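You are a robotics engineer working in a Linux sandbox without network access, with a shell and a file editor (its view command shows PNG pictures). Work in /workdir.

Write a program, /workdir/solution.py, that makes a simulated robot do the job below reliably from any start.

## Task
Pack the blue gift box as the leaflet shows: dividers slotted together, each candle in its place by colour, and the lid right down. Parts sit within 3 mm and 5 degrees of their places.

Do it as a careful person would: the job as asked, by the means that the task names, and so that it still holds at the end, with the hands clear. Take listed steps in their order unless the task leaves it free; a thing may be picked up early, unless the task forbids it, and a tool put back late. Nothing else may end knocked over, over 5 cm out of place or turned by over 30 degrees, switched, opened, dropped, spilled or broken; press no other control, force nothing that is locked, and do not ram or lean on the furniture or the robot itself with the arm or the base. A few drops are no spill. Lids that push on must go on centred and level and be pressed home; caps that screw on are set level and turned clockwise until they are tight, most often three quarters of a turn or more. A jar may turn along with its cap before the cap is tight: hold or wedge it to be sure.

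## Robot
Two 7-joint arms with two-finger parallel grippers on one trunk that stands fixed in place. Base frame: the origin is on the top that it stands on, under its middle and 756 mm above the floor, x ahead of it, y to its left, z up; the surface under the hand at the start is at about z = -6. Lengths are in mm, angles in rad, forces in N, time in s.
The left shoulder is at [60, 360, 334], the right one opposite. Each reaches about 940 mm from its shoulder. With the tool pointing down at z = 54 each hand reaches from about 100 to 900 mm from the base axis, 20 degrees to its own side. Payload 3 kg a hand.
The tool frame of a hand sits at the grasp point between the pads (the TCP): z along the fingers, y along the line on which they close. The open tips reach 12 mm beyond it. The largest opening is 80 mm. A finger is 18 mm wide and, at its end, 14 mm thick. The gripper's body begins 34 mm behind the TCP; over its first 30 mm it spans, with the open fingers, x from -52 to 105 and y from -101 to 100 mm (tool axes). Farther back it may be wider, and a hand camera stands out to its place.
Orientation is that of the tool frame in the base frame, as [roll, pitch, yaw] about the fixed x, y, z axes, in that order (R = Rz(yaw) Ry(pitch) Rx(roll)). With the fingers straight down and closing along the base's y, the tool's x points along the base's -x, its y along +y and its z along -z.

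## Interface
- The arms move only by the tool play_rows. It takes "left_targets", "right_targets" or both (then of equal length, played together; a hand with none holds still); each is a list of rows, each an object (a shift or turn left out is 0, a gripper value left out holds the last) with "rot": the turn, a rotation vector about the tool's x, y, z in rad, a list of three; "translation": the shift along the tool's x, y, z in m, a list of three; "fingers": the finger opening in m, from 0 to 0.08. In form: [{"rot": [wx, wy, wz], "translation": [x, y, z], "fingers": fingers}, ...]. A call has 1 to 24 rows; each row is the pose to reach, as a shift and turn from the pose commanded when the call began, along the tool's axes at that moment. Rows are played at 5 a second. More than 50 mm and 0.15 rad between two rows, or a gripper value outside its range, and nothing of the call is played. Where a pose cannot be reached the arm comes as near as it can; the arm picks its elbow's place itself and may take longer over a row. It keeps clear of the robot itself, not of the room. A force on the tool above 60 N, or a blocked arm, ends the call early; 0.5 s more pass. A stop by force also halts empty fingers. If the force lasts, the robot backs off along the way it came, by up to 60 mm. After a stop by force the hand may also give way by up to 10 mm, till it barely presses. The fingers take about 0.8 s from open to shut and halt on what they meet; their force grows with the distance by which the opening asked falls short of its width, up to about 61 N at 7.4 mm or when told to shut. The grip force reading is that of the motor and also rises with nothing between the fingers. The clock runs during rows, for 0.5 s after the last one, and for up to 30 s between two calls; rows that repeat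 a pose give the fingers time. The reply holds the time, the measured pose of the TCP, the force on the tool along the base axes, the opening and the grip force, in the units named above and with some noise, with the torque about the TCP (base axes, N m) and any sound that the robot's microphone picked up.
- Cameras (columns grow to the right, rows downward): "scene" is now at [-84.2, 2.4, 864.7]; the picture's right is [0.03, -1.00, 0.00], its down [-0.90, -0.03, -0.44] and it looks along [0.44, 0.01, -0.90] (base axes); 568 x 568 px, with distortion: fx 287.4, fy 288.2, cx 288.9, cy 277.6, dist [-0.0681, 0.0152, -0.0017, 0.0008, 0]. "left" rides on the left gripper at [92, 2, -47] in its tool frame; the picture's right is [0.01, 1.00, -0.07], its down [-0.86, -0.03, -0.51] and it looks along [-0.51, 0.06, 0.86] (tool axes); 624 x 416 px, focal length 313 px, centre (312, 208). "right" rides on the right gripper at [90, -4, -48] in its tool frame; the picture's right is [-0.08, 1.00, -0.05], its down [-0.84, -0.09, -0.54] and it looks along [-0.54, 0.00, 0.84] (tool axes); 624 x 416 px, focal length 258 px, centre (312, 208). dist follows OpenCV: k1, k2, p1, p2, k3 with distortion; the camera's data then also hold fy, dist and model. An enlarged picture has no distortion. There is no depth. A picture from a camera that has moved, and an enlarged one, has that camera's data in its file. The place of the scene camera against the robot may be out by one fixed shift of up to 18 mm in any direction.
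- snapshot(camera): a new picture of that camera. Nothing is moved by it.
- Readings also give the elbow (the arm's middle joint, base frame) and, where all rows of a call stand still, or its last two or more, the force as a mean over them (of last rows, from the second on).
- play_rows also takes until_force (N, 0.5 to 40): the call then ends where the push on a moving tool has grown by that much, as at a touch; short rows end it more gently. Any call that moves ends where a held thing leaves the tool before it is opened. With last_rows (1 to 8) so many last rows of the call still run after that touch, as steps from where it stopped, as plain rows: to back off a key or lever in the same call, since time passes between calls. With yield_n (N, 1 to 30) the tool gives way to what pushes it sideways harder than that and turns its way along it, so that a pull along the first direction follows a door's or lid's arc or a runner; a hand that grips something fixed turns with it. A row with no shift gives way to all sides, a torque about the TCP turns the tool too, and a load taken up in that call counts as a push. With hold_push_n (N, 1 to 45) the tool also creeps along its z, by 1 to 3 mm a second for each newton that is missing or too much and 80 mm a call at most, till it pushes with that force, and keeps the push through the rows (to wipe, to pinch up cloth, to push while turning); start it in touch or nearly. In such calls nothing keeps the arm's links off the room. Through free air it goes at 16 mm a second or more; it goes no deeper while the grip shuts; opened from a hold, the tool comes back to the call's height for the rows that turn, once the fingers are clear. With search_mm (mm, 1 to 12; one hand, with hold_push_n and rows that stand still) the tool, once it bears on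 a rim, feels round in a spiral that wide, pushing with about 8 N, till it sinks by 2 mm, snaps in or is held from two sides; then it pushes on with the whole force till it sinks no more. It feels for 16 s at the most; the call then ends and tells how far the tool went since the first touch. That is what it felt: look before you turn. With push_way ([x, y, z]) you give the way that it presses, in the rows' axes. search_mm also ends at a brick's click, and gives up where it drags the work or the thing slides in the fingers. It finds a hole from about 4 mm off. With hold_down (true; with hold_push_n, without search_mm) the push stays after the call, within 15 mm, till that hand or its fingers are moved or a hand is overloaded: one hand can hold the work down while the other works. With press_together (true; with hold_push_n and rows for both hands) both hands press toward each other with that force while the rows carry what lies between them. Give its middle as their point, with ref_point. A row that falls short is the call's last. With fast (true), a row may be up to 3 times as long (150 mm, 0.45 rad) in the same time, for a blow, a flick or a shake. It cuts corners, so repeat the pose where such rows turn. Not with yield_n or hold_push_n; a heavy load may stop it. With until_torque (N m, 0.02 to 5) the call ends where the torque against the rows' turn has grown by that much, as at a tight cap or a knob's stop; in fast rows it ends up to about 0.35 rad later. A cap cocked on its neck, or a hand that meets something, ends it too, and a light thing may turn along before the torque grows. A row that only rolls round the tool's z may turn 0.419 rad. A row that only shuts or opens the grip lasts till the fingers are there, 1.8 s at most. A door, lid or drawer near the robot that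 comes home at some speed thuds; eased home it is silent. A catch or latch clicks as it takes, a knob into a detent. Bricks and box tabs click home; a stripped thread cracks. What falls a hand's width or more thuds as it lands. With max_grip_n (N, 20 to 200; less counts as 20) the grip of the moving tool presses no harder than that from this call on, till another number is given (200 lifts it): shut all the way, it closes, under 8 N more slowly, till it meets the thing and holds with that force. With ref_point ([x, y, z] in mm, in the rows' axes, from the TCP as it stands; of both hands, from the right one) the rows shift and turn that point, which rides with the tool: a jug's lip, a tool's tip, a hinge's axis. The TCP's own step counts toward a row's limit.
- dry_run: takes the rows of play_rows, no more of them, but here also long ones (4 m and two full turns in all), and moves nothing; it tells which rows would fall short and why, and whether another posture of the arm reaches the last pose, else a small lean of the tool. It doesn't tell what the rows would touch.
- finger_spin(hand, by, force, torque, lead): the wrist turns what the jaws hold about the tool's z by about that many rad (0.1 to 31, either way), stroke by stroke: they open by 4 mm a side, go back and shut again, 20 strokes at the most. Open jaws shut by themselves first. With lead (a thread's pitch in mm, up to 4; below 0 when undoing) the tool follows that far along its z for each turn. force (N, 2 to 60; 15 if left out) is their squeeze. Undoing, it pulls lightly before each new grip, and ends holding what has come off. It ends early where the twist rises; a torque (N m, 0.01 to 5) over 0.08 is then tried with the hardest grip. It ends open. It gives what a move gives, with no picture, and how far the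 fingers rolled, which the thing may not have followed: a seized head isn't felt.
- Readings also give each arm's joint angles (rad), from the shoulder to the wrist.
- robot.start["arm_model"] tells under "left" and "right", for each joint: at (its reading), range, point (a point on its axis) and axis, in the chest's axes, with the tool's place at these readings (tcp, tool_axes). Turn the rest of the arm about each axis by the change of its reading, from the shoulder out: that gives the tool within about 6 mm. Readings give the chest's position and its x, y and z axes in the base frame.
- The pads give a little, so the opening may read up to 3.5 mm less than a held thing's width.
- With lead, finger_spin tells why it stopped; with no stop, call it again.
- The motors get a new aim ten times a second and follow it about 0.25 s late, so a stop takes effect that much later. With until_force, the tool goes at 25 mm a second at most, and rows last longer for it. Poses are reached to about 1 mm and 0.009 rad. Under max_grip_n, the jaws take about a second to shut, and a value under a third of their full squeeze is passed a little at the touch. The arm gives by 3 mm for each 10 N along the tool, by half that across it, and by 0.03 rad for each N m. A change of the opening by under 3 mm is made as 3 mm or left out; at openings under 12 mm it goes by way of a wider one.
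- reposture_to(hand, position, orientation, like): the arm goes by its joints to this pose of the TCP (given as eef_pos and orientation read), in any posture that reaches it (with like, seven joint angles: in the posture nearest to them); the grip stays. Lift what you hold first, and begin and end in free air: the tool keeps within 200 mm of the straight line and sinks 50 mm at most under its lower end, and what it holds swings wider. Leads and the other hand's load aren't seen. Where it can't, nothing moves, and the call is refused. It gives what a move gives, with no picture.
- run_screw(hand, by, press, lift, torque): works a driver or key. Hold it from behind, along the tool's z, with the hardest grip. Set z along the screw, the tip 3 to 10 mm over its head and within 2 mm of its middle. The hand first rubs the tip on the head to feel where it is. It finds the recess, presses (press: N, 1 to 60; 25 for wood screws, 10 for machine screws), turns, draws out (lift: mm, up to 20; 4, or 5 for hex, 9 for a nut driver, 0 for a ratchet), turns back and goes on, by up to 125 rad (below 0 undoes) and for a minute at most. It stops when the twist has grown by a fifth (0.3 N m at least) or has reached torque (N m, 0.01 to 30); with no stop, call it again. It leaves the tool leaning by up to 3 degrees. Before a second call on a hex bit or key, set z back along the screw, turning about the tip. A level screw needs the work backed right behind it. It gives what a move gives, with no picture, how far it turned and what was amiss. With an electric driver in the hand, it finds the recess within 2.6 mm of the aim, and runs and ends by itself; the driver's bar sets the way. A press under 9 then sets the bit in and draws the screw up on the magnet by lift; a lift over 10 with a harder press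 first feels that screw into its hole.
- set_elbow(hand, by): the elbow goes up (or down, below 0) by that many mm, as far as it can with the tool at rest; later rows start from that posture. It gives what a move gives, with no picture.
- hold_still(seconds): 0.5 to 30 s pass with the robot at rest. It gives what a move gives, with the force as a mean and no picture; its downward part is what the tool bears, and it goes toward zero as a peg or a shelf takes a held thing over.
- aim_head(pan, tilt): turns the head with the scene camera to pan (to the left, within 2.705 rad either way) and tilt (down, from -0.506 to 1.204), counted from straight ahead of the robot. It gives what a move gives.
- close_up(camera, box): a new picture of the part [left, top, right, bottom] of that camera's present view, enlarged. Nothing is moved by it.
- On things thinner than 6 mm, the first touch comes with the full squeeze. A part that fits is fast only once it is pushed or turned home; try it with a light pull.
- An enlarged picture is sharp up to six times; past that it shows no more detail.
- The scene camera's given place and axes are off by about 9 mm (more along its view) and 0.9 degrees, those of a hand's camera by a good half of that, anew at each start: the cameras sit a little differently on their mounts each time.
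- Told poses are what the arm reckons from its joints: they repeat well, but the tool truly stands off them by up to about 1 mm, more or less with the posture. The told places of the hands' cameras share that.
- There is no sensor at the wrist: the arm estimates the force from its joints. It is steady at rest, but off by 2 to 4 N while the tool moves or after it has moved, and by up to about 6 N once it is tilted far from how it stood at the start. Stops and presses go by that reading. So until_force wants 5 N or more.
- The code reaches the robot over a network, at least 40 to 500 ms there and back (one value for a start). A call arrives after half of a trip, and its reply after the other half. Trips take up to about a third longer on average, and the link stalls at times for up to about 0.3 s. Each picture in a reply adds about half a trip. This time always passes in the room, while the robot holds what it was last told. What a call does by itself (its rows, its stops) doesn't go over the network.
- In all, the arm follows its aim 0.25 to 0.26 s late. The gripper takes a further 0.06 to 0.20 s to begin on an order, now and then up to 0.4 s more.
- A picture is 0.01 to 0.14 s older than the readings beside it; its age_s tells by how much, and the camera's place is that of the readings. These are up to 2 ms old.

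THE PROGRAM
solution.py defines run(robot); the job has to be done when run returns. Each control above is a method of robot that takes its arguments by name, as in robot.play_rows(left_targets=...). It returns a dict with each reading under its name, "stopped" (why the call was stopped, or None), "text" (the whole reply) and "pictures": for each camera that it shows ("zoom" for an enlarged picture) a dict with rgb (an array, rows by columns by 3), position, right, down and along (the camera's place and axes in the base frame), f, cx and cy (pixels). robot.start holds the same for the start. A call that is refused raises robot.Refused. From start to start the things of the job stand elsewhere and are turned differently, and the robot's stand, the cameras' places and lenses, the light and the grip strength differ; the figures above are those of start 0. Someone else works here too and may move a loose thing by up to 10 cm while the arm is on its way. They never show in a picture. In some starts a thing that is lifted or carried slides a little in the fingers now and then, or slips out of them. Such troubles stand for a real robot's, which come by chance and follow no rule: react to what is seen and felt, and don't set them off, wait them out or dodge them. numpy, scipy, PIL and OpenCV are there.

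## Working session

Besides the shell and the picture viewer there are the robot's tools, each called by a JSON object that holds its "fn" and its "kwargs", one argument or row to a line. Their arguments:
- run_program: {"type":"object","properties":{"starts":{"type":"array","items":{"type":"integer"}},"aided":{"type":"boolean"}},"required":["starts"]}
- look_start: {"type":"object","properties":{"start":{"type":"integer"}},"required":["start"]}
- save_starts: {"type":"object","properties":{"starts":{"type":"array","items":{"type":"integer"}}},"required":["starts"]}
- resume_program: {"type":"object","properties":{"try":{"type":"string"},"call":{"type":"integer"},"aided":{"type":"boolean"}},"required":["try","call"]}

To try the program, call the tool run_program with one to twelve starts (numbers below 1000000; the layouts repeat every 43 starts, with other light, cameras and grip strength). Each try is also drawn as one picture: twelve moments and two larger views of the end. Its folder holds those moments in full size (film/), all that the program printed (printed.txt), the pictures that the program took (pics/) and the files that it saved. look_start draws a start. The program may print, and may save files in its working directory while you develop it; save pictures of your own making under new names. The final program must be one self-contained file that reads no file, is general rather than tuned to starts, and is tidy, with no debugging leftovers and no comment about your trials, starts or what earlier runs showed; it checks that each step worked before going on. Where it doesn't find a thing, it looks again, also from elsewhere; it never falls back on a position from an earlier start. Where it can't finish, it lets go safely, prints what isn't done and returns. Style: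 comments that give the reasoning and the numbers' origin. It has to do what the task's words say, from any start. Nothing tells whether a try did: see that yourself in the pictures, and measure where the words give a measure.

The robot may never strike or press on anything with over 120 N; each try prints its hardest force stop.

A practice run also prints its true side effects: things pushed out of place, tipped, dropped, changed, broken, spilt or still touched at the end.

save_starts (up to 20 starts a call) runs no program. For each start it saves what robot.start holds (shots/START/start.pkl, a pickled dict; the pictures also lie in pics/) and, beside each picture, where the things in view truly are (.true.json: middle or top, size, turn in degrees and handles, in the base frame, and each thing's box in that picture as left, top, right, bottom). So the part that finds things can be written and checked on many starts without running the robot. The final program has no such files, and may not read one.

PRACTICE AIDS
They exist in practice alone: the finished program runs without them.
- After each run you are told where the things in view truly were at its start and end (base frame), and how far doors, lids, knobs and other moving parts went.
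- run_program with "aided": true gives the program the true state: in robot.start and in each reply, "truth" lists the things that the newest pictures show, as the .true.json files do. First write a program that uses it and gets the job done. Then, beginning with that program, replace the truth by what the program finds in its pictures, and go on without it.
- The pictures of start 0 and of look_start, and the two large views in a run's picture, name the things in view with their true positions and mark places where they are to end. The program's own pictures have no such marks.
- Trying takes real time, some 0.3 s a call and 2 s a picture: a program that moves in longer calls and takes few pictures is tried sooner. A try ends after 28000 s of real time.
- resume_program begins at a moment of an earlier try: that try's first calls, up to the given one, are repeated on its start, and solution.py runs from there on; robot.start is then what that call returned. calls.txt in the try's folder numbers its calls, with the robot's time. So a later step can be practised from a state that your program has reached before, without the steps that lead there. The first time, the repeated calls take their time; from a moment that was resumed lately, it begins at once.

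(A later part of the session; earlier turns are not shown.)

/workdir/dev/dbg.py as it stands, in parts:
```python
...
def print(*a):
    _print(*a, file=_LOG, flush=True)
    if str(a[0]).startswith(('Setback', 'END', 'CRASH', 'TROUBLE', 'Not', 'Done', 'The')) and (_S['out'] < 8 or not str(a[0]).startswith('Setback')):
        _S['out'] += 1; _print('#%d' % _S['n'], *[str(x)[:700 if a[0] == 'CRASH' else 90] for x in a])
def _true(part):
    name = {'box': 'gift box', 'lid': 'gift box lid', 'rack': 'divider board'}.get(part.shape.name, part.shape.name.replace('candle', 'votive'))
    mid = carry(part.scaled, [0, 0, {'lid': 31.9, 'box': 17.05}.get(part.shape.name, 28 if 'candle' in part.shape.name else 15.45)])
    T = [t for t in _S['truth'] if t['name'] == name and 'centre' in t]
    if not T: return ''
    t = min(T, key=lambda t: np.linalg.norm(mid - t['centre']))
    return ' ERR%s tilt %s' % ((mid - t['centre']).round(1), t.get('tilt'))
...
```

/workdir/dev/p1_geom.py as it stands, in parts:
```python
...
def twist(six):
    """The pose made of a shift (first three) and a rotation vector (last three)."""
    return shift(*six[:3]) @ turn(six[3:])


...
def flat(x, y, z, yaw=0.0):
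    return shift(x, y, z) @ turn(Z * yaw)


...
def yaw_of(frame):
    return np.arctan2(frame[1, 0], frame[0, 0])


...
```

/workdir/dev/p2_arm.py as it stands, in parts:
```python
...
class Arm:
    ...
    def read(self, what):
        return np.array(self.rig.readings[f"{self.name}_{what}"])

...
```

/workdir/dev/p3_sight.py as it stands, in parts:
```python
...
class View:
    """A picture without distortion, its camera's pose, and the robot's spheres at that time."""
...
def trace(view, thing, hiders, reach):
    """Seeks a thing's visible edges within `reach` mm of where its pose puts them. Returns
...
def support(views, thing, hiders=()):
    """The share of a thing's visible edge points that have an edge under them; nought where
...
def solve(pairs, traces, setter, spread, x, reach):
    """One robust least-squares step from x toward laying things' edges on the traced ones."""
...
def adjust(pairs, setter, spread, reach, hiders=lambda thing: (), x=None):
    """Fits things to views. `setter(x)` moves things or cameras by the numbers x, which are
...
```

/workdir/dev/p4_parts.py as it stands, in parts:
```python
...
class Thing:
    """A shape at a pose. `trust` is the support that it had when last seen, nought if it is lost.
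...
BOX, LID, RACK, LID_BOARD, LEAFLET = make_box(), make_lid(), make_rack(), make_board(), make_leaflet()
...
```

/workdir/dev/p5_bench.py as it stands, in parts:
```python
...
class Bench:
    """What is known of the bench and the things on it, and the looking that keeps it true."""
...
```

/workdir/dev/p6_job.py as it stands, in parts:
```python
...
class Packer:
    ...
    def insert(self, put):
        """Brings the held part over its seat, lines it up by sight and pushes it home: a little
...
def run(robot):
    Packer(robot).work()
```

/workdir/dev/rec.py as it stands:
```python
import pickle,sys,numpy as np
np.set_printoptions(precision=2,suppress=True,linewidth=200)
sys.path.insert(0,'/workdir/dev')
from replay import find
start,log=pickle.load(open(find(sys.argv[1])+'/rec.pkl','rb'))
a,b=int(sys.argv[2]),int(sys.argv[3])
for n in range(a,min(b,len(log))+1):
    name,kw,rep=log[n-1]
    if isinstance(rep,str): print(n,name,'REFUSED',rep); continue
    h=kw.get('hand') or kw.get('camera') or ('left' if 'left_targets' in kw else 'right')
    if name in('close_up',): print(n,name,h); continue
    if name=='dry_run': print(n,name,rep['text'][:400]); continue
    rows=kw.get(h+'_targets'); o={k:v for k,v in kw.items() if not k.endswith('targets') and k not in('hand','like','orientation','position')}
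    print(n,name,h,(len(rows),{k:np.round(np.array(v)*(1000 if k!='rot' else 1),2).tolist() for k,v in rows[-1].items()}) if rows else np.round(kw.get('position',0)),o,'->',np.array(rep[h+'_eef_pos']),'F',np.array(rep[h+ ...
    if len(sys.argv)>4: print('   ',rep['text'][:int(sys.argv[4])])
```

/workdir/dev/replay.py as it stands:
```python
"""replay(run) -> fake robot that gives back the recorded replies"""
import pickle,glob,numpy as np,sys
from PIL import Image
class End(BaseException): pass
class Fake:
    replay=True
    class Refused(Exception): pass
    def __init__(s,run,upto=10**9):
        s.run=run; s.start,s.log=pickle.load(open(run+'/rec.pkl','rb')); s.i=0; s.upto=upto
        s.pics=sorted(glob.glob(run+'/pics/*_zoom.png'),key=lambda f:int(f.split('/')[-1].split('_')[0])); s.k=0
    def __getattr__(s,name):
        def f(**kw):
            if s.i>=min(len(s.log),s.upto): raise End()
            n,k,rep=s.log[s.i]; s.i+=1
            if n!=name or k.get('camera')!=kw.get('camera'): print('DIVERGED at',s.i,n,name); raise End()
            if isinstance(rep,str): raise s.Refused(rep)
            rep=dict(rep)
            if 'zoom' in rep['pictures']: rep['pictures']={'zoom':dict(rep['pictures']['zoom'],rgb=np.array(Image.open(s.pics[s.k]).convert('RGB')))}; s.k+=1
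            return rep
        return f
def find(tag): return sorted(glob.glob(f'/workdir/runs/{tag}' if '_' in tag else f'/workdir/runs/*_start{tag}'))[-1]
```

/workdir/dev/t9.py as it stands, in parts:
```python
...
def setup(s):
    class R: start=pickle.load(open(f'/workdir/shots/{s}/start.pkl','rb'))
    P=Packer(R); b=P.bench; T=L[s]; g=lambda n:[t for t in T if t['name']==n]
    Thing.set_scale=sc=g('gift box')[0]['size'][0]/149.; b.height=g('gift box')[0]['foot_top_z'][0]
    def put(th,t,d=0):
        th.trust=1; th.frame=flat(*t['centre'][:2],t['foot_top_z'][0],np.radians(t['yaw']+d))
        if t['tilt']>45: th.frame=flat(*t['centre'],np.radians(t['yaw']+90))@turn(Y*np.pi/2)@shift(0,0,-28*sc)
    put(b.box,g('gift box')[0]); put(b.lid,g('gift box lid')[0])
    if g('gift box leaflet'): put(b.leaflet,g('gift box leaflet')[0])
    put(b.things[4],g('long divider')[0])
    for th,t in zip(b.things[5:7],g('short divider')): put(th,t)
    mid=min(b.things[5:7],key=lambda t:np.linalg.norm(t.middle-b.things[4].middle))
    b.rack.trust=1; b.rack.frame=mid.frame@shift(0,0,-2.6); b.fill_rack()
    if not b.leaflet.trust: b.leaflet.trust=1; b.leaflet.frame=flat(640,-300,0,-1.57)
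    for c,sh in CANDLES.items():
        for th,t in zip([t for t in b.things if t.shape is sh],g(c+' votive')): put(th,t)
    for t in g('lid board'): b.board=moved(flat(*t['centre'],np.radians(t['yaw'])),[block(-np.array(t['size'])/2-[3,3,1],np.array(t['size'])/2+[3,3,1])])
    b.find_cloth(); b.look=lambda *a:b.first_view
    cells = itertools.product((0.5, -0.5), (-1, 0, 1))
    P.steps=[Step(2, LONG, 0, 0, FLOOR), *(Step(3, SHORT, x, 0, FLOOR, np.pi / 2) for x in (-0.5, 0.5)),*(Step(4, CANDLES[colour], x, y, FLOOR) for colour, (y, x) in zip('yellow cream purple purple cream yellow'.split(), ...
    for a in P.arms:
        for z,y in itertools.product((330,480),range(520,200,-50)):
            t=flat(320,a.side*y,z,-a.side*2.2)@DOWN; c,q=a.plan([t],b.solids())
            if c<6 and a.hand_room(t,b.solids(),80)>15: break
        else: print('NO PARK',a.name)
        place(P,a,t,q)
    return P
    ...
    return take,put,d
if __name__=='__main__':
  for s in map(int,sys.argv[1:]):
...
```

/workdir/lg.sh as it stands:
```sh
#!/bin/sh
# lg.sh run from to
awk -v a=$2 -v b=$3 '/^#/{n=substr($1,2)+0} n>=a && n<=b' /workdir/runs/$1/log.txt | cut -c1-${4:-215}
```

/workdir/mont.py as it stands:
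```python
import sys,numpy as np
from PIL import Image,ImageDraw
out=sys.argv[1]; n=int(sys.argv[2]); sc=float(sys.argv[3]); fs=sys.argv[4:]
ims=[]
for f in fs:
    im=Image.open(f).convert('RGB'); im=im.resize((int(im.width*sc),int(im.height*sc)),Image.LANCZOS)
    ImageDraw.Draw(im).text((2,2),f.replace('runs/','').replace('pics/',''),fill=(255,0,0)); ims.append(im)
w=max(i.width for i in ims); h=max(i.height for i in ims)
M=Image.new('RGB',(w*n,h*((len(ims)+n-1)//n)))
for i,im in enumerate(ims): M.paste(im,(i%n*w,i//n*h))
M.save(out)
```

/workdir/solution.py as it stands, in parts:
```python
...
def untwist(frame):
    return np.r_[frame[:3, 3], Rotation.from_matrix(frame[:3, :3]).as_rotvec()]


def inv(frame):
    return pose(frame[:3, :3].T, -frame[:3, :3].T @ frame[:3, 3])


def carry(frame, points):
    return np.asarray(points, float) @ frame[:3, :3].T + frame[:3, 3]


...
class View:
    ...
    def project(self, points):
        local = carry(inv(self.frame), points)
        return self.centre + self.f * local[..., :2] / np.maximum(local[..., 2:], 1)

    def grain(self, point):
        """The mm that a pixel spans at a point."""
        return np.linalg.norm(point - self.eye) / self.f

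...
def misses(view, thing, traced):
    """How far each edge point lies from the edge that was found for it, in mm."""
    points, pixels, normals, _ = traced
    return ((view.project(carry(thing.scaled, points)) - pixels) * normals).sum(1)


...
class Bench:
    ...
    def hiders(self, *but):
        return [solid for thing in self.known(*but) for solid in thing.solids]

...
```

```bash
cd /workdir && grep -E "measure_held" runs/028_start17/log.txt | cut -c1-80; ./lg.sh 028_start17 300 400 190; echo 11;  ./lg.sh 028_start11 238 280 190
```

```text
#66 t113 measure_held  -> long divider box [402.4  40.8  -2.5   0.    0.  -47.3]
#69 t116 measure_held  -> long divider box [402.3  40.8  -2.6   0.    0.  -47.3]
#97 t164 measure_held  -> short divider box [402.   43.1  -0.1   0.    0.  -47.2
#100 t168 measure_held  -> short divider box [402.3  43.4  -0.1   0.    0.  -47.
#126 t215 measure_held  -> short divider box [404.6  41.5  -1.5   0.    0.  -47.
#129 t219 measure_held  -> short divider box [405.1  41.7  -1.7   0.    0.  -47.
#173 t301 measure_held  -> purple candle box [404.1  41.1  -0.3   0.    0.  -47.
#176 t309 measure_held  -> purple candle box [404.1  40.7  -0.4   0.    0.  -46.
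#204 t364 measure_held  -> purple candle box [404.8  41.7  -2.9   0.    0.  -47.
#207 t373 measure_held  -> purple candle box [404.9  41.3  -1.6   0.    0.  -47.
#233 t419 measure_held  -> yellow candle box [404.2  40.5  -0.2   0.    0.  -47.
#236 t423 measure_held  -> yellow candle box [405.   41.   -2.3   0.    0.  -47.
#262 t468 measure_held  -> cream candle box [405.3  38.7  -1.8   0.    0.  -47.2
#265 t475 measure_held  -> cream candle box [405.8  38.6  -1.8   0.    0.  -47.1
#291 t521 measure_held  -> yellow candle box [405.5  39.3  -1.    0.    0.  -46.
#294 t529 measure_held  -> yellow candle box [405.6  39.   -1.3   0.    0.  -47.
#400 t758 measure_held  -> cream candle box [405.5  39.3  -2.5   0.    0.  -47. 
#403 t762 measure_held  -> cream candle box [405.4  39.2  -2.4   0.    0.  -46.9
#436 t837 measure_held  -> lid box [406.8  39.6  -2.5   0.    0.  -47.1] grip [1
#439 t840 measure_held  -> lid box [406.7  39.5  -2.8   0.    0.  -47. ] grip [1
#303 t544 miss  -> 0.19 ERR[-0.3 -0.4  2.3] tilt 0 sup (0.76,0.82)
#303 t544 fetch  -> cream candle@[ 210. -370.   32.] left d0.8 c6.3(11 deg) w39 / left d0.8 c1.4(11 deg) w39
#311 t563 sight left cream candle@[ 210. -370.   32.] True -> 4.85 ERR[-1.6  1.6 -0.4] tilt 0
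Setback: there is no room for that grip on the cream candle.
#324 t584 locate  -> 3 views cream candle@[ 208. -369.   31.] 0.86 z-axis [0.01 0.02 1.  ] ERR[ 0.5 -0.7 -0.7] tilt 0
marks 0.3015816872543442 0.045
#324 t584 fetch  -> cream candle@[ 208. -369.   31.] left d0.8 c6.2(13 deg) w39 / left d0.8 c2.2(11 deg) w39
#330 t605 sight left cream candle@[ 208. -369.   31.] True -> 3.78 ERR[-1.8  1.6 -0.7] tilt 0
#333 t609 sight left cream candle@[ 206. -366.   31.] False -> 3.53 ERR[-2.1  2.1 -0.7] tilt 0
Setback: there is no room for that grip on the cream candle.
#342 t628 locate  -> 3 views cream candle@[ 208. -368.   31.] 0.87 z-axis [0.01 0.01 1.  ] ERR[ 0.1 -0.1 -1.2] tilt 0
marks 0.30074294316157396 0.045
#342 t628 fetch  -> cream candle@[ 208. -368.   31.] right d1.9 c2.6(68 deg) w39 / NONE
#345 t642 sight right cream candle@[ 208. -368.   31.] True -> 2.73 ERR[ 0.1 -0.7 -1.2] tilt 0
Setback: there is no room for that grip on the cream candle.
#355 t660 locate  -> 3 views cream candle@[ 208. -368.   31.] 0.83 z-axis [-0.   -0.01  1.  ] ERR[ 0.2 -0.4 -0.6] tilt 0
marks 0.36303424763896586 0.045
#355 t660 fetch  -> cream candle@[ 208. -368.   31.] right d1.1 c2.7(58 deg) w39 / NONE
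#358 t674 sight right cream candle@[ 208. -368.   31.] True -> 1.00 ERR[ 0.6 -0.7 -0.6] tilt 0
#361 t677 sight right cream candle@[ 209. -369.   31.] False -> 3.74 ERR[ 0.5 -0.9 -0.6] tilt 0
#366 t687 exchange  -> cream candle@[ 208. -369.  116.] NONE
#367 t687 clearings cream candle@[ 208. -369.  116.] -> ([220.  -28.   -2.6],[200.   72.   -2.6],[312.  -76.   -2.6],[152.  160.   -2.6])
#373 t701 lower  -> -0.2 F[-0.5  1.5 -1.6]
#376 t707 set_down right -> None
#382 t723 locate  -> 3 views cream candle@[220. -28.  20.] 0.97 z-axis [-0.01 -0.    1.  ] ERR[-0.5  0.  -1.2] tilt 0
marks 0.2690428086003524 0.045
#382 t723 fetch  -> cream candle@[220. -28.  20.] right d0.0 c1.0(1 deg) w39 / right d0.0 c2.0(0 deg) w39
#387 t735 sight right cream candle@[220. -28.  20.] True -> 0.92 ERR[-0.4  0.2 -1.2] tilt 0
#390 t739 sight right cream candle@[220. -28.  20.] False -> 0.42 ERR[-0.2  0.3 -1.2] tilt 0
#400 t758 measure_held  -> cream candle box [405.5  39.3  -2.5   0.    0.  -47. ] grip [ 0.2 -0.2 45.   0.2 -1.7 -0. ] sup (0.81,0.86,0.70,0.79) gap 39.0 left ERR[-1.3 -0.6  1.1] tilt 1
11
#241 t378 sight right yellow candle@[ 300. -458.   33.] True -> 1.17 ERR[-1.3 -0.1  0.1] tilt 0
#244 t382 sight right yellow candle@[ 300. -457.   33.] False -> 0.20 ERR[-1.4 -0.3  0. ] tilt 0
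#249 play_rows STOP stopped in row 6 (right hand): the held thing left the tool; the commanded pose is now the measured one []
Setback: the yellow candle isn't in the fingers.
#253 t398 overview [ 300.2 -457.3   72.7] -> None
#253 t398 find yellow candle@[ 300. -457.   73.] -> None
#259 t409 locate  -> 3 views yellow candle@[ 301. -460.   32.] 0.92 z-axis [ 0.01 -0.    1.  ] ERR[-1.   0.4 -1.1] tilt 0
marks 0.5018549507245217 0.045
#259 t409 fetch  -> yellow candle@[ 301. -460.   32.] right d1.6 c1.3(24 deg) w40 / right d1.6 c1.3(23 deg) w40
#263 t417 sight right yellow candle@[ 301. -460.   32.] True -> 0.25 ERR[-1.1  0.4 -1.1] tilt 0
#266 t420 sight right yellow candle@[ 301. -460.   32.] False -> inf ERR[-48.1 -58.6  -1.1] tilt 0
Setback: the yellow candle isn't where it was.
#270 t429 overview [ 300.9 -459.6   32. ] -> None
#270 t429 find yellow candle@[ 301. -460.   32.] -> None
#277 t441 locate  -> 3 views yellow candle@[ 349. -401.   32.] 0.91 z-axis [ 0.   -0.01  1.  ] ERR[-0.4  0.1 -1. ] tilt 0
marks 0.4758570486657437 0.045
#277 t441 fetch  -> yellow candle@[ 349. -401.   32.] right d1.6 c1.2(23 deg) w40 / right d1.6 c1.5(23 deg) w40
```

```bash
cd /workdir && ./lg.sh 028_start17 10 140 190 | grep -v -E "search|sight|fetch|^miss"; ./lg.sh 028_start17 430 450 190; python3 dev/rec.py 028_start7 110 117; ./lg.sh 028_start7 127 142; python3 dev/rec.py 028_start7 130 137;  python3 mont.py m.png 2 1 runs/028_start7/o108.jpg runs/028_start7/o109.jpg runs/028_start18/o393.jpg runs/028_start18/o394.jpg runs/028_start17/o099.jpg runs/028_start17/o100.jpg
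```

```text
#23 t42 calibrate left -> [-1.4  0.4  5.  -0.3  0.3 -0.2] scene [10.2 -4.9 24.8 -0.6  0.7 -1.3] scale 1.0134 box [401.5  42.1  -0.1   0.    0.  -47.3]
#37 t67 calibrate right -> [-2.2 -0.3 -9.9  0.5  0.4 -0. ] scene [ 9.6 -4.5 30.6 -0.7  0.8 -1.4] scale 1.0092 box [401.9  41.4  -2.6   0.    0.  -47.3]
#45 t74 read_leaflet scene -> (yellow,purple,cream,cream,purple,yellow)
#46 t74 find_board  -> 1
#66 t113 measure_held  -> long divider box [402.4  40.8  -2.5   0.    0.  -47.3] grip [-0.4 -0.3 28.3  0.1  0.   0. ] sup (0.84,0.90,0.94,0.85) gap 1.8 left ERR[ 0.4 -0.5  1.2] tilt 0
#69 t116 measure_held  -> long divider box [402.3  40.8  -2.6   0.    0.  -47.3] grip [-0.4 -0.2 28.3  0.1 -0.  -0. ] sup (0.84,0.85,0.92,0.93) gap 1.8 left ERR[ 0.3 -0.9  1.3] tilt 0
#73 t126 lower  -> 0.6 F[ 0.  -0.2  3.5]
#78 t132 miss  -> 0.35 ERR[ 0.8 -0.8  0.1] tilt 0 sup (0.59,None)
#97 t164 measure_held  -> short divider box [402.   43.1  -0.1   0.    0.  -47.2] grip [18.8 -1.2 26.3  0.1  0.3 -0. ] sup (0.80,0.91,0.60,0.89) gap 1.8 right ERR[-1.   1.1  3. ] tilt 0
#100 t168 measure_held  -> short divider box [402.3  43.4  -0.1   0.    0.  -47.2] grip [19.1 -1.3 25.8  0.1  0.8  0. ] sup (0.81,0.91,0.55,0.94) gap 1.8 right ERR[-0.6  0.7  3.4] tilt 0
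#104 t180 lower  -> 0.5 F[-0.7  1.6  5.1]
#109 t186 miss  -> 0.52 ERR[-0.1  0.6  3.8] tilt 0 sup (0.65,0.88)
#126 t215 measure_held  -> short divider box [404.6  41.5  -1.5   0.    0.  -47.1] grip [ 24.   -1.   36.1   0.3 -11.5   0. ] sup (0.70,0.92,0.69,0.85) gap 1.8 right ERR[-0.9  1.4 -0.5] tilt
#129 t219 measure_held  -> short divider box [405.1  41.7  -1.7   0.    0.  -47. ] grip [ 24.3  -0.9  36.3   0.3 -11.4  -0. ] sup (0.69,0.92,0.64,0.68) gap 1.8 right ERR[-0.5  1.1 -0.2] tilt
#133 t231 lower  -> -1.3 F[-0.6  0.6 -0.8]
#138 t237 miss  -> 0.34 ERR[-1.2  0.8  1.1] tilt 0 sup (0.51,0.94)
#436 t837 measure_held  -> lid box [406.8  39.6  -2.5   0.    0.  -47.1] grip [12.4  0.  58.1 -0.1 11.5 -0. ] sup (0.77,0.81,0.89,0.89) gap 16.9 left ERR[ 0.8 -0.3  0.6] tilt 0
#439 t840 measure_held  -> lid box [406.7  39.5  -2.8   0.    0.  -47. ] grip [12.3 -0.  58.4 -0.1 11.4 -0. ] sup (None,0.62,0.89,0.74) gap 16.9 left ERR[ 1.  -0.3  0.8] tilt 0
#443 t849 lower  -> -0.2 F[-0.5 -2.9 16.6]
miss lid [0.1 0.2 0.3] 0.2
#448 t855 miss  -> 0.17 ERR[ 0.3 -0.9  0.7] tilt 0 sup (0.81,0.73)
Done: the box is packed and shut.
END calls 450 sim 862 s cpu 105 s mem 221
110 play_rows left (1, {'translation': [1.23, -0.14, -7.41], 'rot': [0.0, 0.0, -0.0]}) {} -> [264.6 -47.2  72.4] F [-1.3 -0.3  0.8] gap 1.7 q [1.08 0.31 0.01 2.42 0.16 0.6  0.39] None
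111 play_rows left (3, {'translation': [-1.57, -0.04, 7.84], 'rot': [0.0, 0.0, 0.0]}) {} -> [264.6 -47.1  64.6] F [-0.2  0.5  0.2] gap 1.7 q [1.07 0.33 0.01 2.41 0.16 0.58 0.38] None
112 play_rows left (1, {'translation': [1.36, -0.72, -7.0], 'rot': [0.0, 0.0, -0.0]}) {} -> [264.6 -48.3  71.4] F [-1.   0.  -0.9] gap 1.7 q [1.08 0.32 0.01 2.41 0.16 0.59 0.39] None
113 play_rows left (3, {'translation': [-1.57, -0.03, 7.84], 'rot': [0.0, 0.0, 0.0]}) {} -> [264.5 -48.3  63.7] F [-0.7  1.4  1.3] gap 1.7 q [1.07 0.34 0.02 2.41 0.16 0.58 0.38] None
114 play_rows left (1, {'translation': [2.08, 0.34, -7.77], 'rot': [0.0, 0.0, -0.0]}) {} -> [264.3 -47.   71.1] F [ 0.1 -0.1  0.6] gap 1.7 q [1.07 0.31 0.02 2.42 0.16 0.59 0.39] None
115 play_rows left (3, {'translation': [-1.57, -0.02, 7.84], 'rot': [0.0, 0.0, 0.0]}) {} -> [264.3 -47.7  63.7] F [-0.5  1.3  1.7] gap 1.7 q [1.07 0.34 0.02 2.41 0.16 0.58 0.38] None
116 play_rows left (17, {'translation': [-6.41, -0.07, 31.93], 'rot': [0.0, 0.0, 0.0]}) {'until_force': 8} -> [264.  -48.2  37.8] F [-0.4  0.9  0.5] gap 1.7 q [1.06 0.41 0.03 2.39 0.17 0.53 0.37] stopped in row 16 (left hand): the force on the tool changed by as much as was asked; the 
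117 play_rows left (11, {'translation': [16.61, 0.62, -81.53], 'rot': [0.0, 0.0, 0.0]}) {} -> [263.9 -47.2 121.3] F [-0.6  1.8 -0.2] gap 1.7 q [1.06 0.19 0.02 2.42 0.13 0.72 0.41] None
#136 t229 lower  -> -0.2 F[-0.8  2.   6.4]
miss short divider [ 0.4 -1.   1.1] 0.5
#141 t234 miss  -> 0.56 ERR[0.2 0.1 0.8] tilt 0 sup (0.96,0.58)
#141 t234 fetch  -> short divider@[254. 247.  23.] left d3.5 c1.5(34 deg) w2 / left d3.5 c1.6(34 deg) w2
130 play_rows left (3, {'translation': [-1.55, -0.05, 7.85], 'rot': [0.0, 0.0, 0.0]}) {} -> [238.7 -87.2  64. ] F [-0.6  0.8  0.2] gap 1.7 q [1.1  0.38 0.07 2.33 0.13 0.6  0.49] None
131 play_rows left (1, {'translation': [1.19, -0.47, -7.65], 'rot': [0.01, -0.0, 0.01]}) {} -> [238.5 -88.5  71.2] F [-1.2  0.7  0.1] gap 1.7 q [1.09 0.36 0.08 2.33 0.14 0.62 0.47] None
132 play_rows left (3, {'translation': [-1.53, 0.01, 7.85], 'rot': [0.0, 0.0, 0.0]}) {} -> [238.6 -88.4  63. ] F [-1.2  0.2  0.6] gap 1.7 q [1.09 0.39 0.08 2.33 0.14 0.6  0.47] None
133 play_rows left (1, {'translation': [1.91, 0.55, -8.52], 'rot': [-0.0, -0.0, -0.0]}) {} -> [238.3 -87.8  71.5] F [-0.3  1.7  1.1] gap 1.7 q [1.09 0.36 0.07 2.34 0.13 0.61 0.48] None
134 play_rows left (3, {'translation': [-1.5, -0.03, 7.86], 'rot': [0.0, 0.0, 0.0]}) {} -> [238.3 -88.4  63.6] F [-0.4  1.3  0.6] gap 1.7 q [1.09 0.38 0.08 2.33 0.13 0.59 0.48] None
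135 play_rows left (17, {'translation': [-6.06, -0.11, 31.85], 'rot': [0.0, 0.0, 0.0]}) {'until_force': 12} -> [238.2 -88.1  31.3] F [-1.3  1.   0.8] gap 1.7 q [1.09 0.47 0.08 2.31 0.13 0.53 0.48] None
136 play_rows left (5, {'translation': [-1.37, -0.03, 7.17], 'rot': [0.0, 0.0, 0.0]}) {} -> [238.5 -88.6  26.9] F [-0.8  2.   6.4] gap 1.7 q [1.09 0.48 0.08 2.31 0.14 0.52 0.47] None
137 play_rows left (2, {'fingers': 13.0}) {} -> [238.6 -88.6  26.9] F [0.5 1.2 0.2] gap 12.7 q [1.09 0.48 0.08 2.31 0.13 0.52 0.48] None
```

View /workdir/m.png

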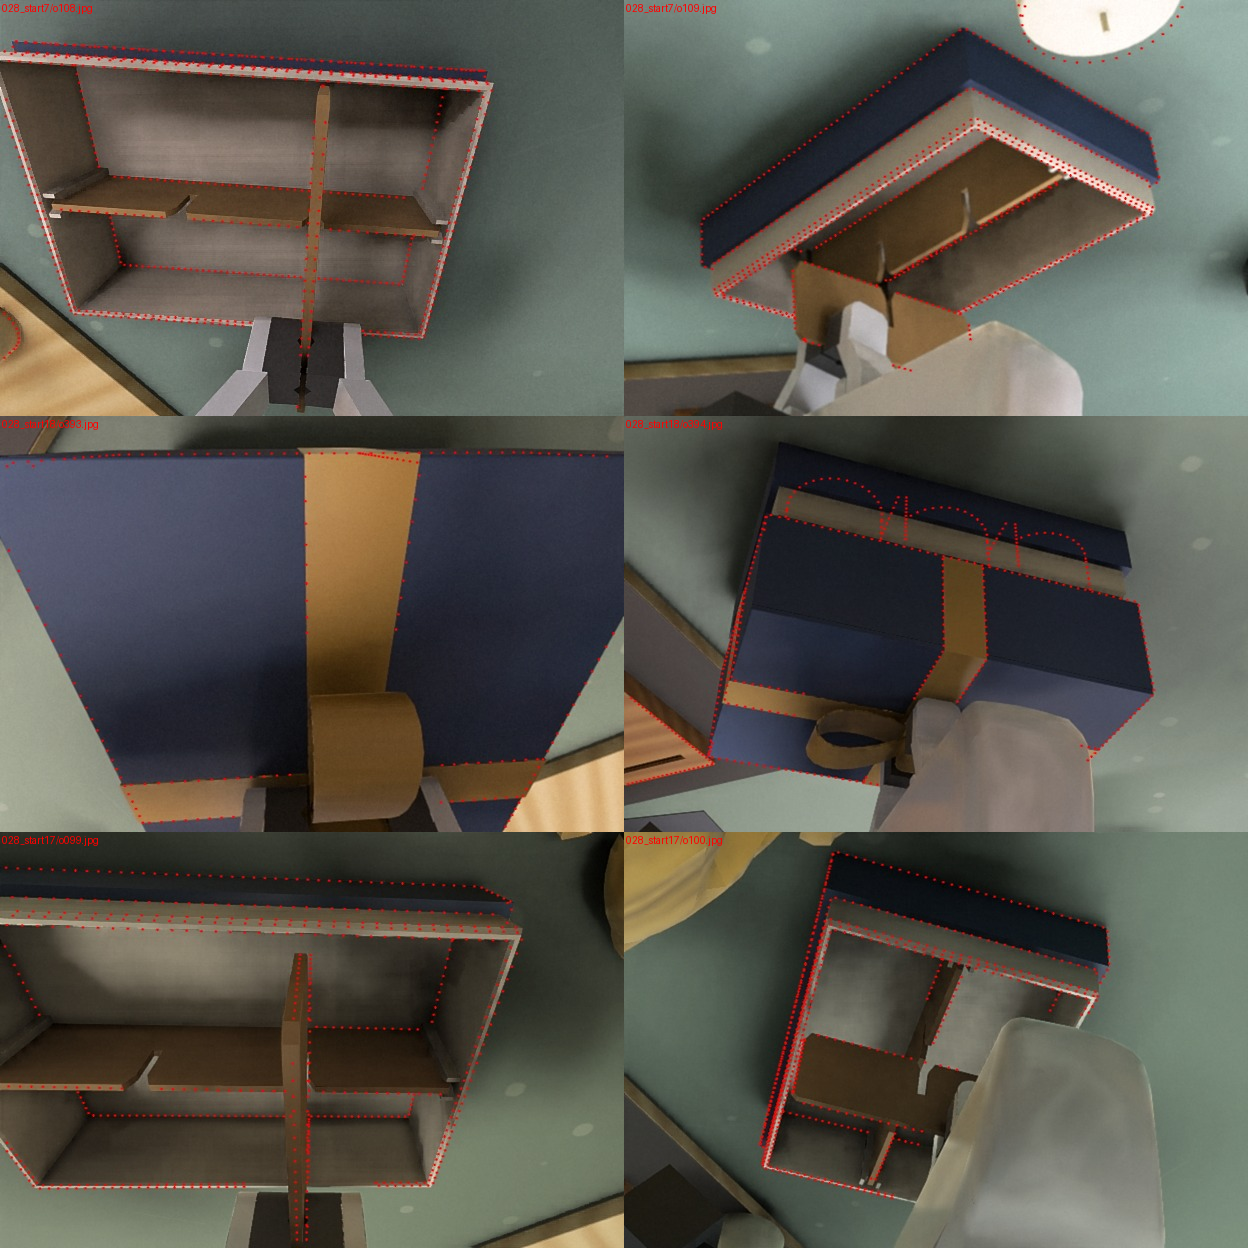

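```bash
cd /workdir && ls runs/028_start17/o0[0-3]*; python3 mont.py m.png 2 1 runs/028_start17/o0{12,14,16,18,20,22}.jpg
```

```text
runs/028_start17/o007.jpg
runs/028_start17/o008.jpg
runs/028_start17/o009.jpg
runs/028_start17/o010.jpg
runs/028_start17/o012.jpg
runs/028_start17/o014.jpg
runs/028_start17/o016.jpg
runs/028_start17/o018.jpg
runs/028_start17/o020.jpg
runs/028_start17/o022.jpg
runs/028_start17/o023.jpg
runs/028_start17/o026.jpg
runs/028_start17/o028.jpg
runs/028_start17/o030.jpg
runs/028_start17/o032.jpg
runs/028_start17/o034.jpg
runs/028_start17/o036.jpg
runs/028_start17/o037.jpg
```

View /workdir/m.png

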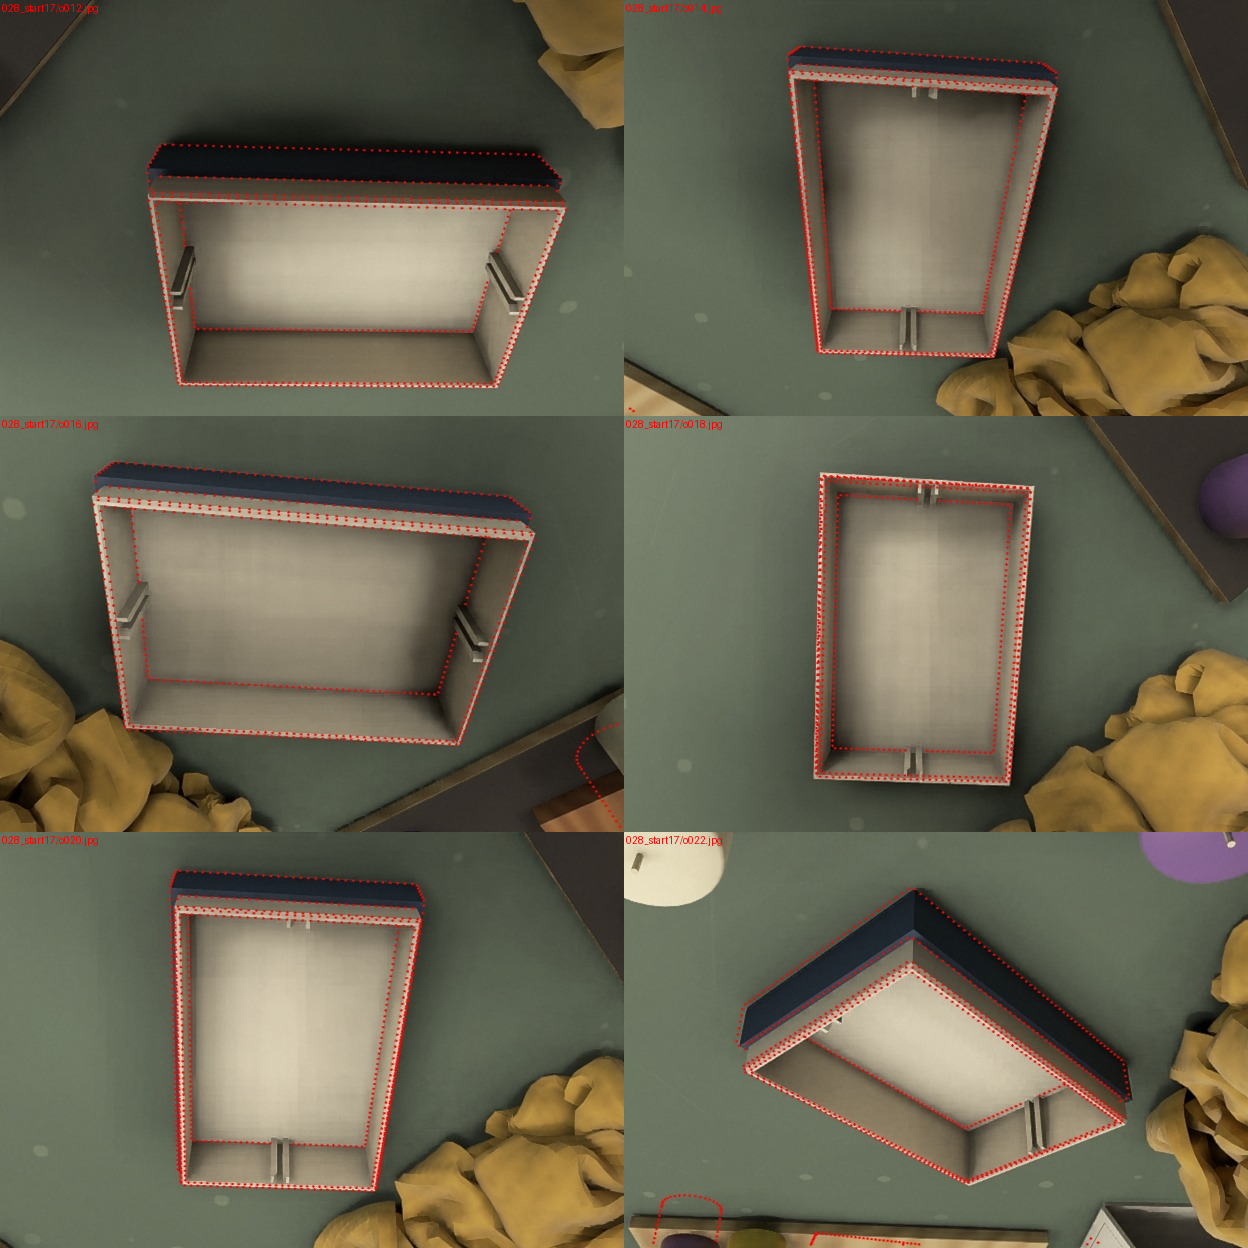

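```bash
cd /workdir && cat > dev/t21.py <<'EOF'
# collect calibration sightings from recorded runs
import sys,glob,pickle,os,json
sys.path.insert(0,'/workdir/dev')
from replay import *
src=''.join(open('/workdir/dev/'+f).read() for f in ['p1_geom.py','p2_arm.py','p3_sight.py','p4_parts.py','p5_bench.py','p6_job.py'])
exec(compile(src,'sol','exec'))
os.makedirs('/tmp/cal',exist_ok=True)
old=Bench.calibrate
for run_ in sys.argv[1:]:
    if not os.path.exists(run_+'/rec.pkl'): continue
    Thing.set_scale=1.0
    r=Fake(run_); got=[]
    def cal(self,s):
        got.append([(c,dict(v.__dict__,log=v.log.astype(np.float16)),b.frame,Thing.set_scale) for c,v,b in s]); old(self,s)
        if len(got)==2: raise End()
    Bench.calibrate=cal
    try: run(r)
    except End: pass
    print(run_,[len(g) for g in got])
    if len(got)==2: pickle.dump(got,open('/tmp/cal/%s.pkl'%run_.split('start')[1],'wb'))
EOF
export OMP_NUM_THREADS=1; (python3 dev/t21.py runs/028_* runs/027_* > /tmp/a.txt &  python3 dev/t21.py runs/025_start{12,19,24,27,4} runs/024_start{22,6,5,16} > /tmp/b.txt; wait); cat /tmp/a.txt /tmp/b.txt
```

```text
runs/028_start10 [7, 7]
runs/028_start11 [7, 7]
runs/028_start13 [7, 7]
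runs/028_start14 [7, 7]
runs/028_start17 [6, 6]
runs/028_start18 [6, 7]
runs/028_start23 [6, 7]
runs/028_start7 [7, 7]
runs/027_start15 [7, 7]
runs/027_start9 [6, 7]
DIVERGED at 22 close_up reposture_to
runs/025_start12 []
DIVERGED at 22 close_up reposture_to
runs/025_start19 []
runs/025_start24 [7, 7]
runs/025_start27 [7, 7]
runs/025_start4 [7, 7]
runs/024_start22 [7, 7]
runs/024_start6 [7, 7]
DIVERGED at 7 close_up reposture_to
runs/024_start5 []
DIVERGED at 12 reposture_to close_up
runs/024_start16 []
```

```bash
cd /workdir && cat > dev/t22.py <<'EOF'
import sys,glob,pickle,os,json
src=''.join(open('/workdir/dev/'+f).read() for f in ['p1_geom.py','p2_arm.py','p3_sight.py','p4_parts.py','p5_bench.py','p6_job.py'])
exec(compile(src,'sol','exec'))
np.set_printoptions(precision=1,suppress=True,linewidth=220)
def load(s):
    got=pickle.load(open(f'/tmp/cal/{s}.pkl','rb')); out=[]
    for g in got:
        o=[]
        for c,d,f,sc in g:
            v=View.__new__(View); v.__dict__.update(d); v.log=v.log.astype(np.float32)
            Thing.set_scale=sc; tr=trace(v,Thing(BOX,f),[],2); o.append((c,v,f,tr,support([v],Thing(BOX,f))))
        out.append(o)
    return out
def calib(S,nuis=0):
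    cameras=list(dict.fromkeys(s[0] for s in S)); begin=S[0][2]; begin=flat(*begin[:3,3],yaw_of(begin)); box=Thing(BOX)
    pairs=[(s[1],box) for s in S]; traces=[s[3] for s in S]; n=len(cameras)
    def setter(x):
        box.frame,Thing.set_scale=begin@flat(*x[:4]),1+x[4]
        sixes=x[5:].reshape(-1,6)
        for i,s in enumerate(S):
            s[1].frame=s[1].told@twist(sixes[cameras.index(s[0])]+(sixes[n+i] if nuis else 0))
    spread=np.r_[20,20,20,.05,.03,np.ravel([[14]*3+[.016]*3 if c=='scene' else [5]*3+[.009]*3 for c in cameras]),([nuis]*3+[nuis/400]*3)*len(S)*bool(nuis)]
    x=np.zeros(len(spread))
    for reach in (30,10,4,2): x=solve(pairs,traces,setter,spread,x,reach)
    x=adjust(pairs,setter,spread,2,lambda _:[],x)
    return box,x,[support([s[1]],box) for s in S]
if __name__=='__main__':
  for s in sys.argv[1:]:
    t=[t for t in json.load(open(f'/workdir/shots/{s}/pics/000_scene.true.json'))['things'] if t['name']=='gift box'][0]
    L,R=load(s); print('==',s,t['size'],np.array([a[4]*10 for a in L+R]))
    for nm,S,nu in (('L',L,0),('R',R,0),('L+',L,.5),('R+',R,.5),('LR+',L+R,.5)):
        box,x,sup=calib(S,nu)
        print('%4s'%nm,box.frame[:3,3]-[*t['centre'][:2],t['foot_top_z'][0]],'%.4f'%Thing.set_scale,x[5:11]*[1,1,1,57,57,57],np.array(sup)*10)
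    if len(sys.argv)==2: print(x[5:].reshape(-1,6)*[1,1,1,400,400,400])
EOF
export OMP_NUM_THREADS=1; python3 dev/t22.py 17; python3 dev/t22.py 10 11 13 18 23 9 | cut -c1-130
```

```text
== 17 [150.0, 103.0, 35.0] [9.3 8.4 8.3 8.2 9.5 9.  8.8 8.7 8.3 8.6 9.5 8.9]
   L [-0.5  0.1  3.9] 1.0134 [-1.4  0.4  5.  -0.3  0.3 -0.2] [9.2 8.3 8.1 8.1 6.3 8.9]
   R [-0.1 -0.6  1.4] 1.0101 [ -2.2  -0.3 -10.2   0.5   0.4   0. ] [8.3 8.7 8.3 8.7 9.5 9. ]
  L+ [-0.4  0.   4.4] 1.0149 [ 0.5  1.6  4.  -0.  -0.2 -0.2] [9.3 8.4 8.2 8.2 9.5 8.9]
  R+ [ 0.1 -0.6  0.1] 1.0085 [-1.7 -0.  -8.8  0.7  0.3  0.2] [8.8 8.8 8.3 8.6 9.5 8.9]
 LR+ [-0.1 -0.3  1.7] 1.0114 [ 0.4  0.1  7.2 -0.  -0.2 -0.3] [9.4 8.4 8.2 8.2 9.4 8.9 8.8 8.8 8.3 8.6 9.5 9. ]
[[  0.4   0.1   7.2  -0.2  -1.2  -1.8]
 [  9.4  -4.2  28.4  -4.3   5.4  -8.9]
 [ -2.1   0.8 -10.8   4.6   2.8   0.5]
 [  0.3  -0.1   0.1   0.1   0.2  -0. ]
 [ -0.3   0.2   0.2  -0.1  -0.2   0.1]
 [ -0.4  -0.1  -0.3  -0.1  -0.2  -0.2]
 [  0.4   0.5   0.1  -0.6   0.4  -0. ]
 [ -0.1  -0.5  -0.    0.6  -0.1   0. ]
 [  0.   -0.    0.1  -0.   -0.    0. ]
 [ -0.3   0.2   0.4   0.   -0.2  -0. ]
 [  0.2  -0.2  -0.3   0.1   0.1   0. ]
 [  0.   -0.3   0.    0.3   0.1  -0.1]
 [  0.    0.1  -0.4  -0.2   0.1  -0. ]
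 [  0.    0.3   0.2  -0.1  -0.    0.2]
 [  0.   -0.   -0.1  -0.    0.   -0.1]]
== 10 [145.0, 100.0, 34.0] [9.5 8.3 9.1 8.  9.4 8.2 9.6 8.2 9.1 8.3 8.9 9.6 8.5 9.5]
   L [-0.3 -0.3  0.7] 0.9773 [-4.3  0.9 -1.7 -1.1 -0.2  0.2] [9.4 8.  9.2 8.  9.4 8.3 9.5]
   R [-0.2 -0.8  1.4] 0.9765 [-1.3  0.4  1.3 -0.1  0.6  0. ] [8.5 8.9 8.2 8.  9.6 8.8 9.5]
  L+ [-0.3 -0.4  0.8] 0.9767 [-3.9  1.4 -1.7 -1.  -0.2  0.3] [9.5 8.2 9.2 8.  9.4 8.2 9.5]
  R+ [-0.1 -0.7  1. ] 0.9762 [-0.6  0.6  1.8 -0.   0.4  0.1] [8.2 9.2 8.3 8.9 9.5 8.5 9.5]
 LR+ [-0.2 -0.5  0.8] 0.9762 [-4.1  1.5 -1.5 -1.  -0.2  0.2] [9.5 8.1 9.2 8.  9.4 8.2 9.5 8.2 9.2 8.3 8.9 9.5 8.5 9.5]
== 11 [152.0, 104.0, 35.0] [9.2 7.9 8.5 7.  7.3 9.2 8.7 8.6 8.9 8.5 7.6 9.3 9.7 8.7]
   L [ 0.1 -0.3  0.6] 1.0191 [ 0.8 -1.5  4.5 -0.   0.3  0.3] [9.2 8.  8.2 7.  7.4 9.1 8.8]
   R [-0.4 -0.4  0.6] 1.0162 [-6.8 -2.4  9.7  0.6  0.3  0.1] [8.3 8.7 8.6 7.7 9.1 9.6 8.7]
  L+ [ 0.2 -0.2  0.9] 1.0206 [ 1.4 -1.   3.9  0.1  0.2  0.2] [9.2 8.  8.5 7.  7.3 9.2 8.8]
  R+ [-0.2 -0.5  0.7] 1.0168 [-6.6 -2.   9.5  0.7  0.2  0.1] [8.6 8.8 8.5 7.7 9.2 9.7 8.7]
 LR+ [ 0.  -0.3  0.7] 1.0194 [ 1.3 -1.   4.3  0.1  0.2  0.2] [9.2 7.9 8.5 7.  7.3 9.2 8.8 8.6 8.9 8.5 7.7 9.2 9.7 8.7]
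== 13 [151.0, 103.0, 35.0] [9.1 9.2 8.7 7.4 9.  8.1 8.6 9.  8.8 8.7 8.9 9.  8.8 8.6]
   L [0.3 0.6 0.1] 1.0085 [-9.2 -0.2  2.9 -0.1  0.3 -0.1] [9.1 8.8 8.7 7.4 9.2 8.4 8.6]
   R [0.1 0.3 0.4] 1.0126 [ 1.8  2.  -0.7  0.2  0.4 -0.1] [9.  8.8 8.4 8.9 9.3 8.9 8.6]
  L+ [0.2 0.5 0.5] 1.0120 [-9.1 -0.1  1.7 -0.1  0.2 -0.1] [9.1 8.9 8.7 7.4 9.  8.  8.6]
  R+ [0.1 0.4 0.1] 1.0127 [ 2.1  2.6 -0.6  0.4  0.4 -0.2] [9.  8.8 8.5 8.9 9.1 8.8 8.6]
 LR+ [0.1 0.4 0.1] 1.0114 [-9.  -0.2  2.1 -0.1  0.2 -0. ] [9.1 8.9 8.7 7.4 9.  8.  8.6 9.  8.8 8.6 8.9 9.1 8.8 8.6]
== 18 [154.0, 105.0, 36.0] [8.8 5.8 5.8 9.1 9.4 9.  9.4 8.8 8.6 7.8 8.1 9.5 9.1]
   L [-0.8  0.1 -0.4] 1.0341 [-1.7  1.5  6.6 -0.1 -0.3  0.1] [8.8 8.7 8.1 9.2 9.5 9. ]
   R [-0.9 -0.4 -0.7] 1.0316 [-9.6  2.5 15.3  0.1 -0.1 -0. ] [9.4 8.9 8.4 7.2 8.2 8.7 9.1]
  L+ [-0.7  0.   0.1] 1.0322 [-2.2  2.5  6.5  0.1 -0.2  0. ] [8.8 9.2 8.1 9.2 9.6 9.1]
  R+ [-0.8 -0.3  0.2] 1.0317 [-9.3  3.1 14.4  0.1 -0.1  0.1] [9.4 8.7 8.6 7.5 8.1 9.3 9.1]
 LR+ [-0.8 -0.1  0.1] 1.0325 [-2.3  2.5  6.4  0.1 -0.2  0. ] [8.8 9.2 8.1 9.2 9.6 9.1 9.4 8.7 8.6 7.5 8.1 9.4 9.1]
== 23 [148.0, 102.0, 35.0] [9.  9.4 8.9 8.2 8.7 9.5 9.4 8.4 8.8 7.9 9.2 9.1 9.5]
   L [ 0.6 -0.6  0.3] 0.9952 [ 0.3  2.5  2.1  0.3 -0.3  0.4] [8.8 9.3 8.5 7.7 8.6 9.5]
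   R [0.6 0.6 0.9] 0.9958 [ 2.6  0.3  8.4 -0.1 -0.3  0.4] [9.4 8.8 9.2 7.9 9.2 7.4 9.5]
  L+ [ 0.6 -0.7  0.3] 0.9947 [-0.2  3.2  2.   0.5 -0.2  0.3] [9.  9.4 8.6 8.2 8.7 9.5]
  R+ [0.7 0.6 1.1] 1.0007 [ 2.6  0.3  7.3 -0.1 -0.2  0.2] [9.3 8.3 8.7 7.9 9.2 9.  9.5]
 LR+ [ 0.6 -0.1  0.6] 0.9963 [ 0.1  3.2  1.2  0.4 -0.2  0.3] [9.  9.4 8.6 8.2 8.6 9.5 9.3 8.3 8.7 7.9 9.2 9.  9.5]
== 9 [143.0, 98.0, 34.0] [9.  8.3 8.6 7.1 9.  9.3 8.7 8.6 8.8 8.1 9.3 8.4 8.7]
   L [-0.3 -0.4  1.4] 0.9631 [-1.3  2.7 13.7  0.1  0.4  0.1] [9.  8.7 8.6 7.2 9.2 9.1]
   R [-0.6 -0.5  0.9] 0.9638 [-3.   1.1  2.7 -0.7  0.7 -0.8] [8.9 8.7 8.9 8.5 9.3 9.1 8.7]
  L+ [-0.3 -0.3  1.2] 0.9642 [-1.3  3.  13.6  0.2  0.4  0.3] [9.  8.3 8.5 7.1 9.  9.3]
  R+ [-0.5 -0.6  0.2] 0.9632 [-2.6  0.9  3.3 -0.6  0.6 -0.5] [8.8 8.6 8.8 8.1 9.3 8.4 8.7]
 LR+ [-0.4 -0.5  0.6] 0.9639 [-1.5  2.7 14.   0.2  0.5  0.3] [9.  8.3 8.5 7.1 9.  9.3 8.8 8.6 8.9 8.1 9.3 8.4 8.7]
```

```bash
cd /workdir && cat > dev/t23.py <<'EOF'
# replay to a measure call and dump state: t23 run call
import sys,pickle
sys.path.insert(0,'/workdir/dev')
from replay import *
run_=find(sys.argv[1]); N=int(sys.argv[2])
src=open(run_+'/solution.py').read().split('# ======================= development')[0]
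exec(compile(src,'sol','exec'))
np.set_printoptions(precision=2,suppress=True,linewidth=220)
print=lambda *a:None if a[0] in('miss','marks') else __builtins__.print(*a)
r=Fake(run_); old=Bench.measure
def draw(b,views,things,name):
    ims=[]
    for v in views:
        im=np.ascontiguousarray(np.uint8(np.clip(np.exp(v.log)-25,0,255))[...,::-1])
        for t in things:
            near=max(.7,1.2*v.grain(t.middle)); tr=trace(v,t,b.hiders(t),2*near)
            if len(tr[0]):
              for p,ok in zip(v.project(carry(t.scaled,tr[0])),tr[3]&(abs(misses(v,t,tr))<near)): cv2.circle(im,tuple(int(x) for x in np.round(p*8)),6,(0,255,0) if ok else (0,0,255),-1,cv2.LINE_AA,3)
        ims.append(im)
    cv2.imwrite(name,np.hstack(ims))
def meas(self,views,part,*a):
    if r.i<N: return old(self,views,part,*a)
    print('before',untwist(self.box.frame))
    try: print(old(self,views,part,*a))
    except Trouble as e: print(e)
    self.box.trust=1
    print(untwist(self.box.frame),[support([v],self.box,self.hiders(self.box)) for v in views],support(views,self.box,self.hiders(self.box)),[untwist(inv(v.told@self.corrections[c])@v.frame) for v,c in zip(views,[r.log[r.i-2][1]['camera'],r.log[r.i-1][1]['camera']])])
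    draw(self,views,[self.box,part],'/workdir/m.png'); raise End()
Bench.measure=meas
try: run(r)
except End: pass
EOF
OMP_NUM_THREADS=1 python3 dev/t23.py 028_start18 394
```

```text
Setback: the purple candle isn't where it was.
before [365.47  61.92  -0.2    0.     0.     1.02]
the box isn't where it wasTraceback (most recent call last):
  File "/workdir/dev/t23.py", line 30, in <module>
    try: run(r)
         ~~~^^^
  File "sol", line 2171, in run
  File "sol", line 2161, in work
  File "sol", line 2126, in advance
  File "sol", line 2103, in deliver
  File "sol", line 2010, in insert
  File "sol", line 1981, in measure_held
  File "/workdir/dev/t23.py", line 27, in meas
    print(untwist(self.box.frame),[support([v],self.box,self.hiders(self.box)) for v in views],support(views,self.box,self.hiders(self.box)),[untwist(inv(v.told@self.corrections[c])@v.frame) for v,c in zip(views,[r.log[r.i-2][1]['camera'],r.log[r.i-1][1]['camera']])])
    ~~~~~^^^^^^^^^^^^^^^^^^^^^^^^^^^^^^^^^^^^^^^^^^^^^^^^^^^^^^^^^^^^^^^^^^^^^^^^^^^^^^^^^^^^^^^^^^^^^^^^^^^^^^^^^^^^^^^^^^^^^^^^^^^^^^^^^^^^^^^^^^^^^^^^^^^^^^^^^^^^^^^^^^^^^^^^^^^^^^^^^^^^^^^^^^^^^^^^^^^^^^^^^^^^^^^^^^^^^^^^^^^^^^^^^^^^^^^^^^^^^^^^^^^^^^^^^^^^^^^^^^^
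  File "/workdir/dev/t23.py", line 9, in <lambda>
    print=lambda *a:None if a[0] in('miss','marks') else __builtins__.print(*a)
                            ^^^^^^^^^^^^^^^^^^^^^^^
ValueError: The truth value of an array with more than one element is ambiguous. Use a.any() or a.all()
```

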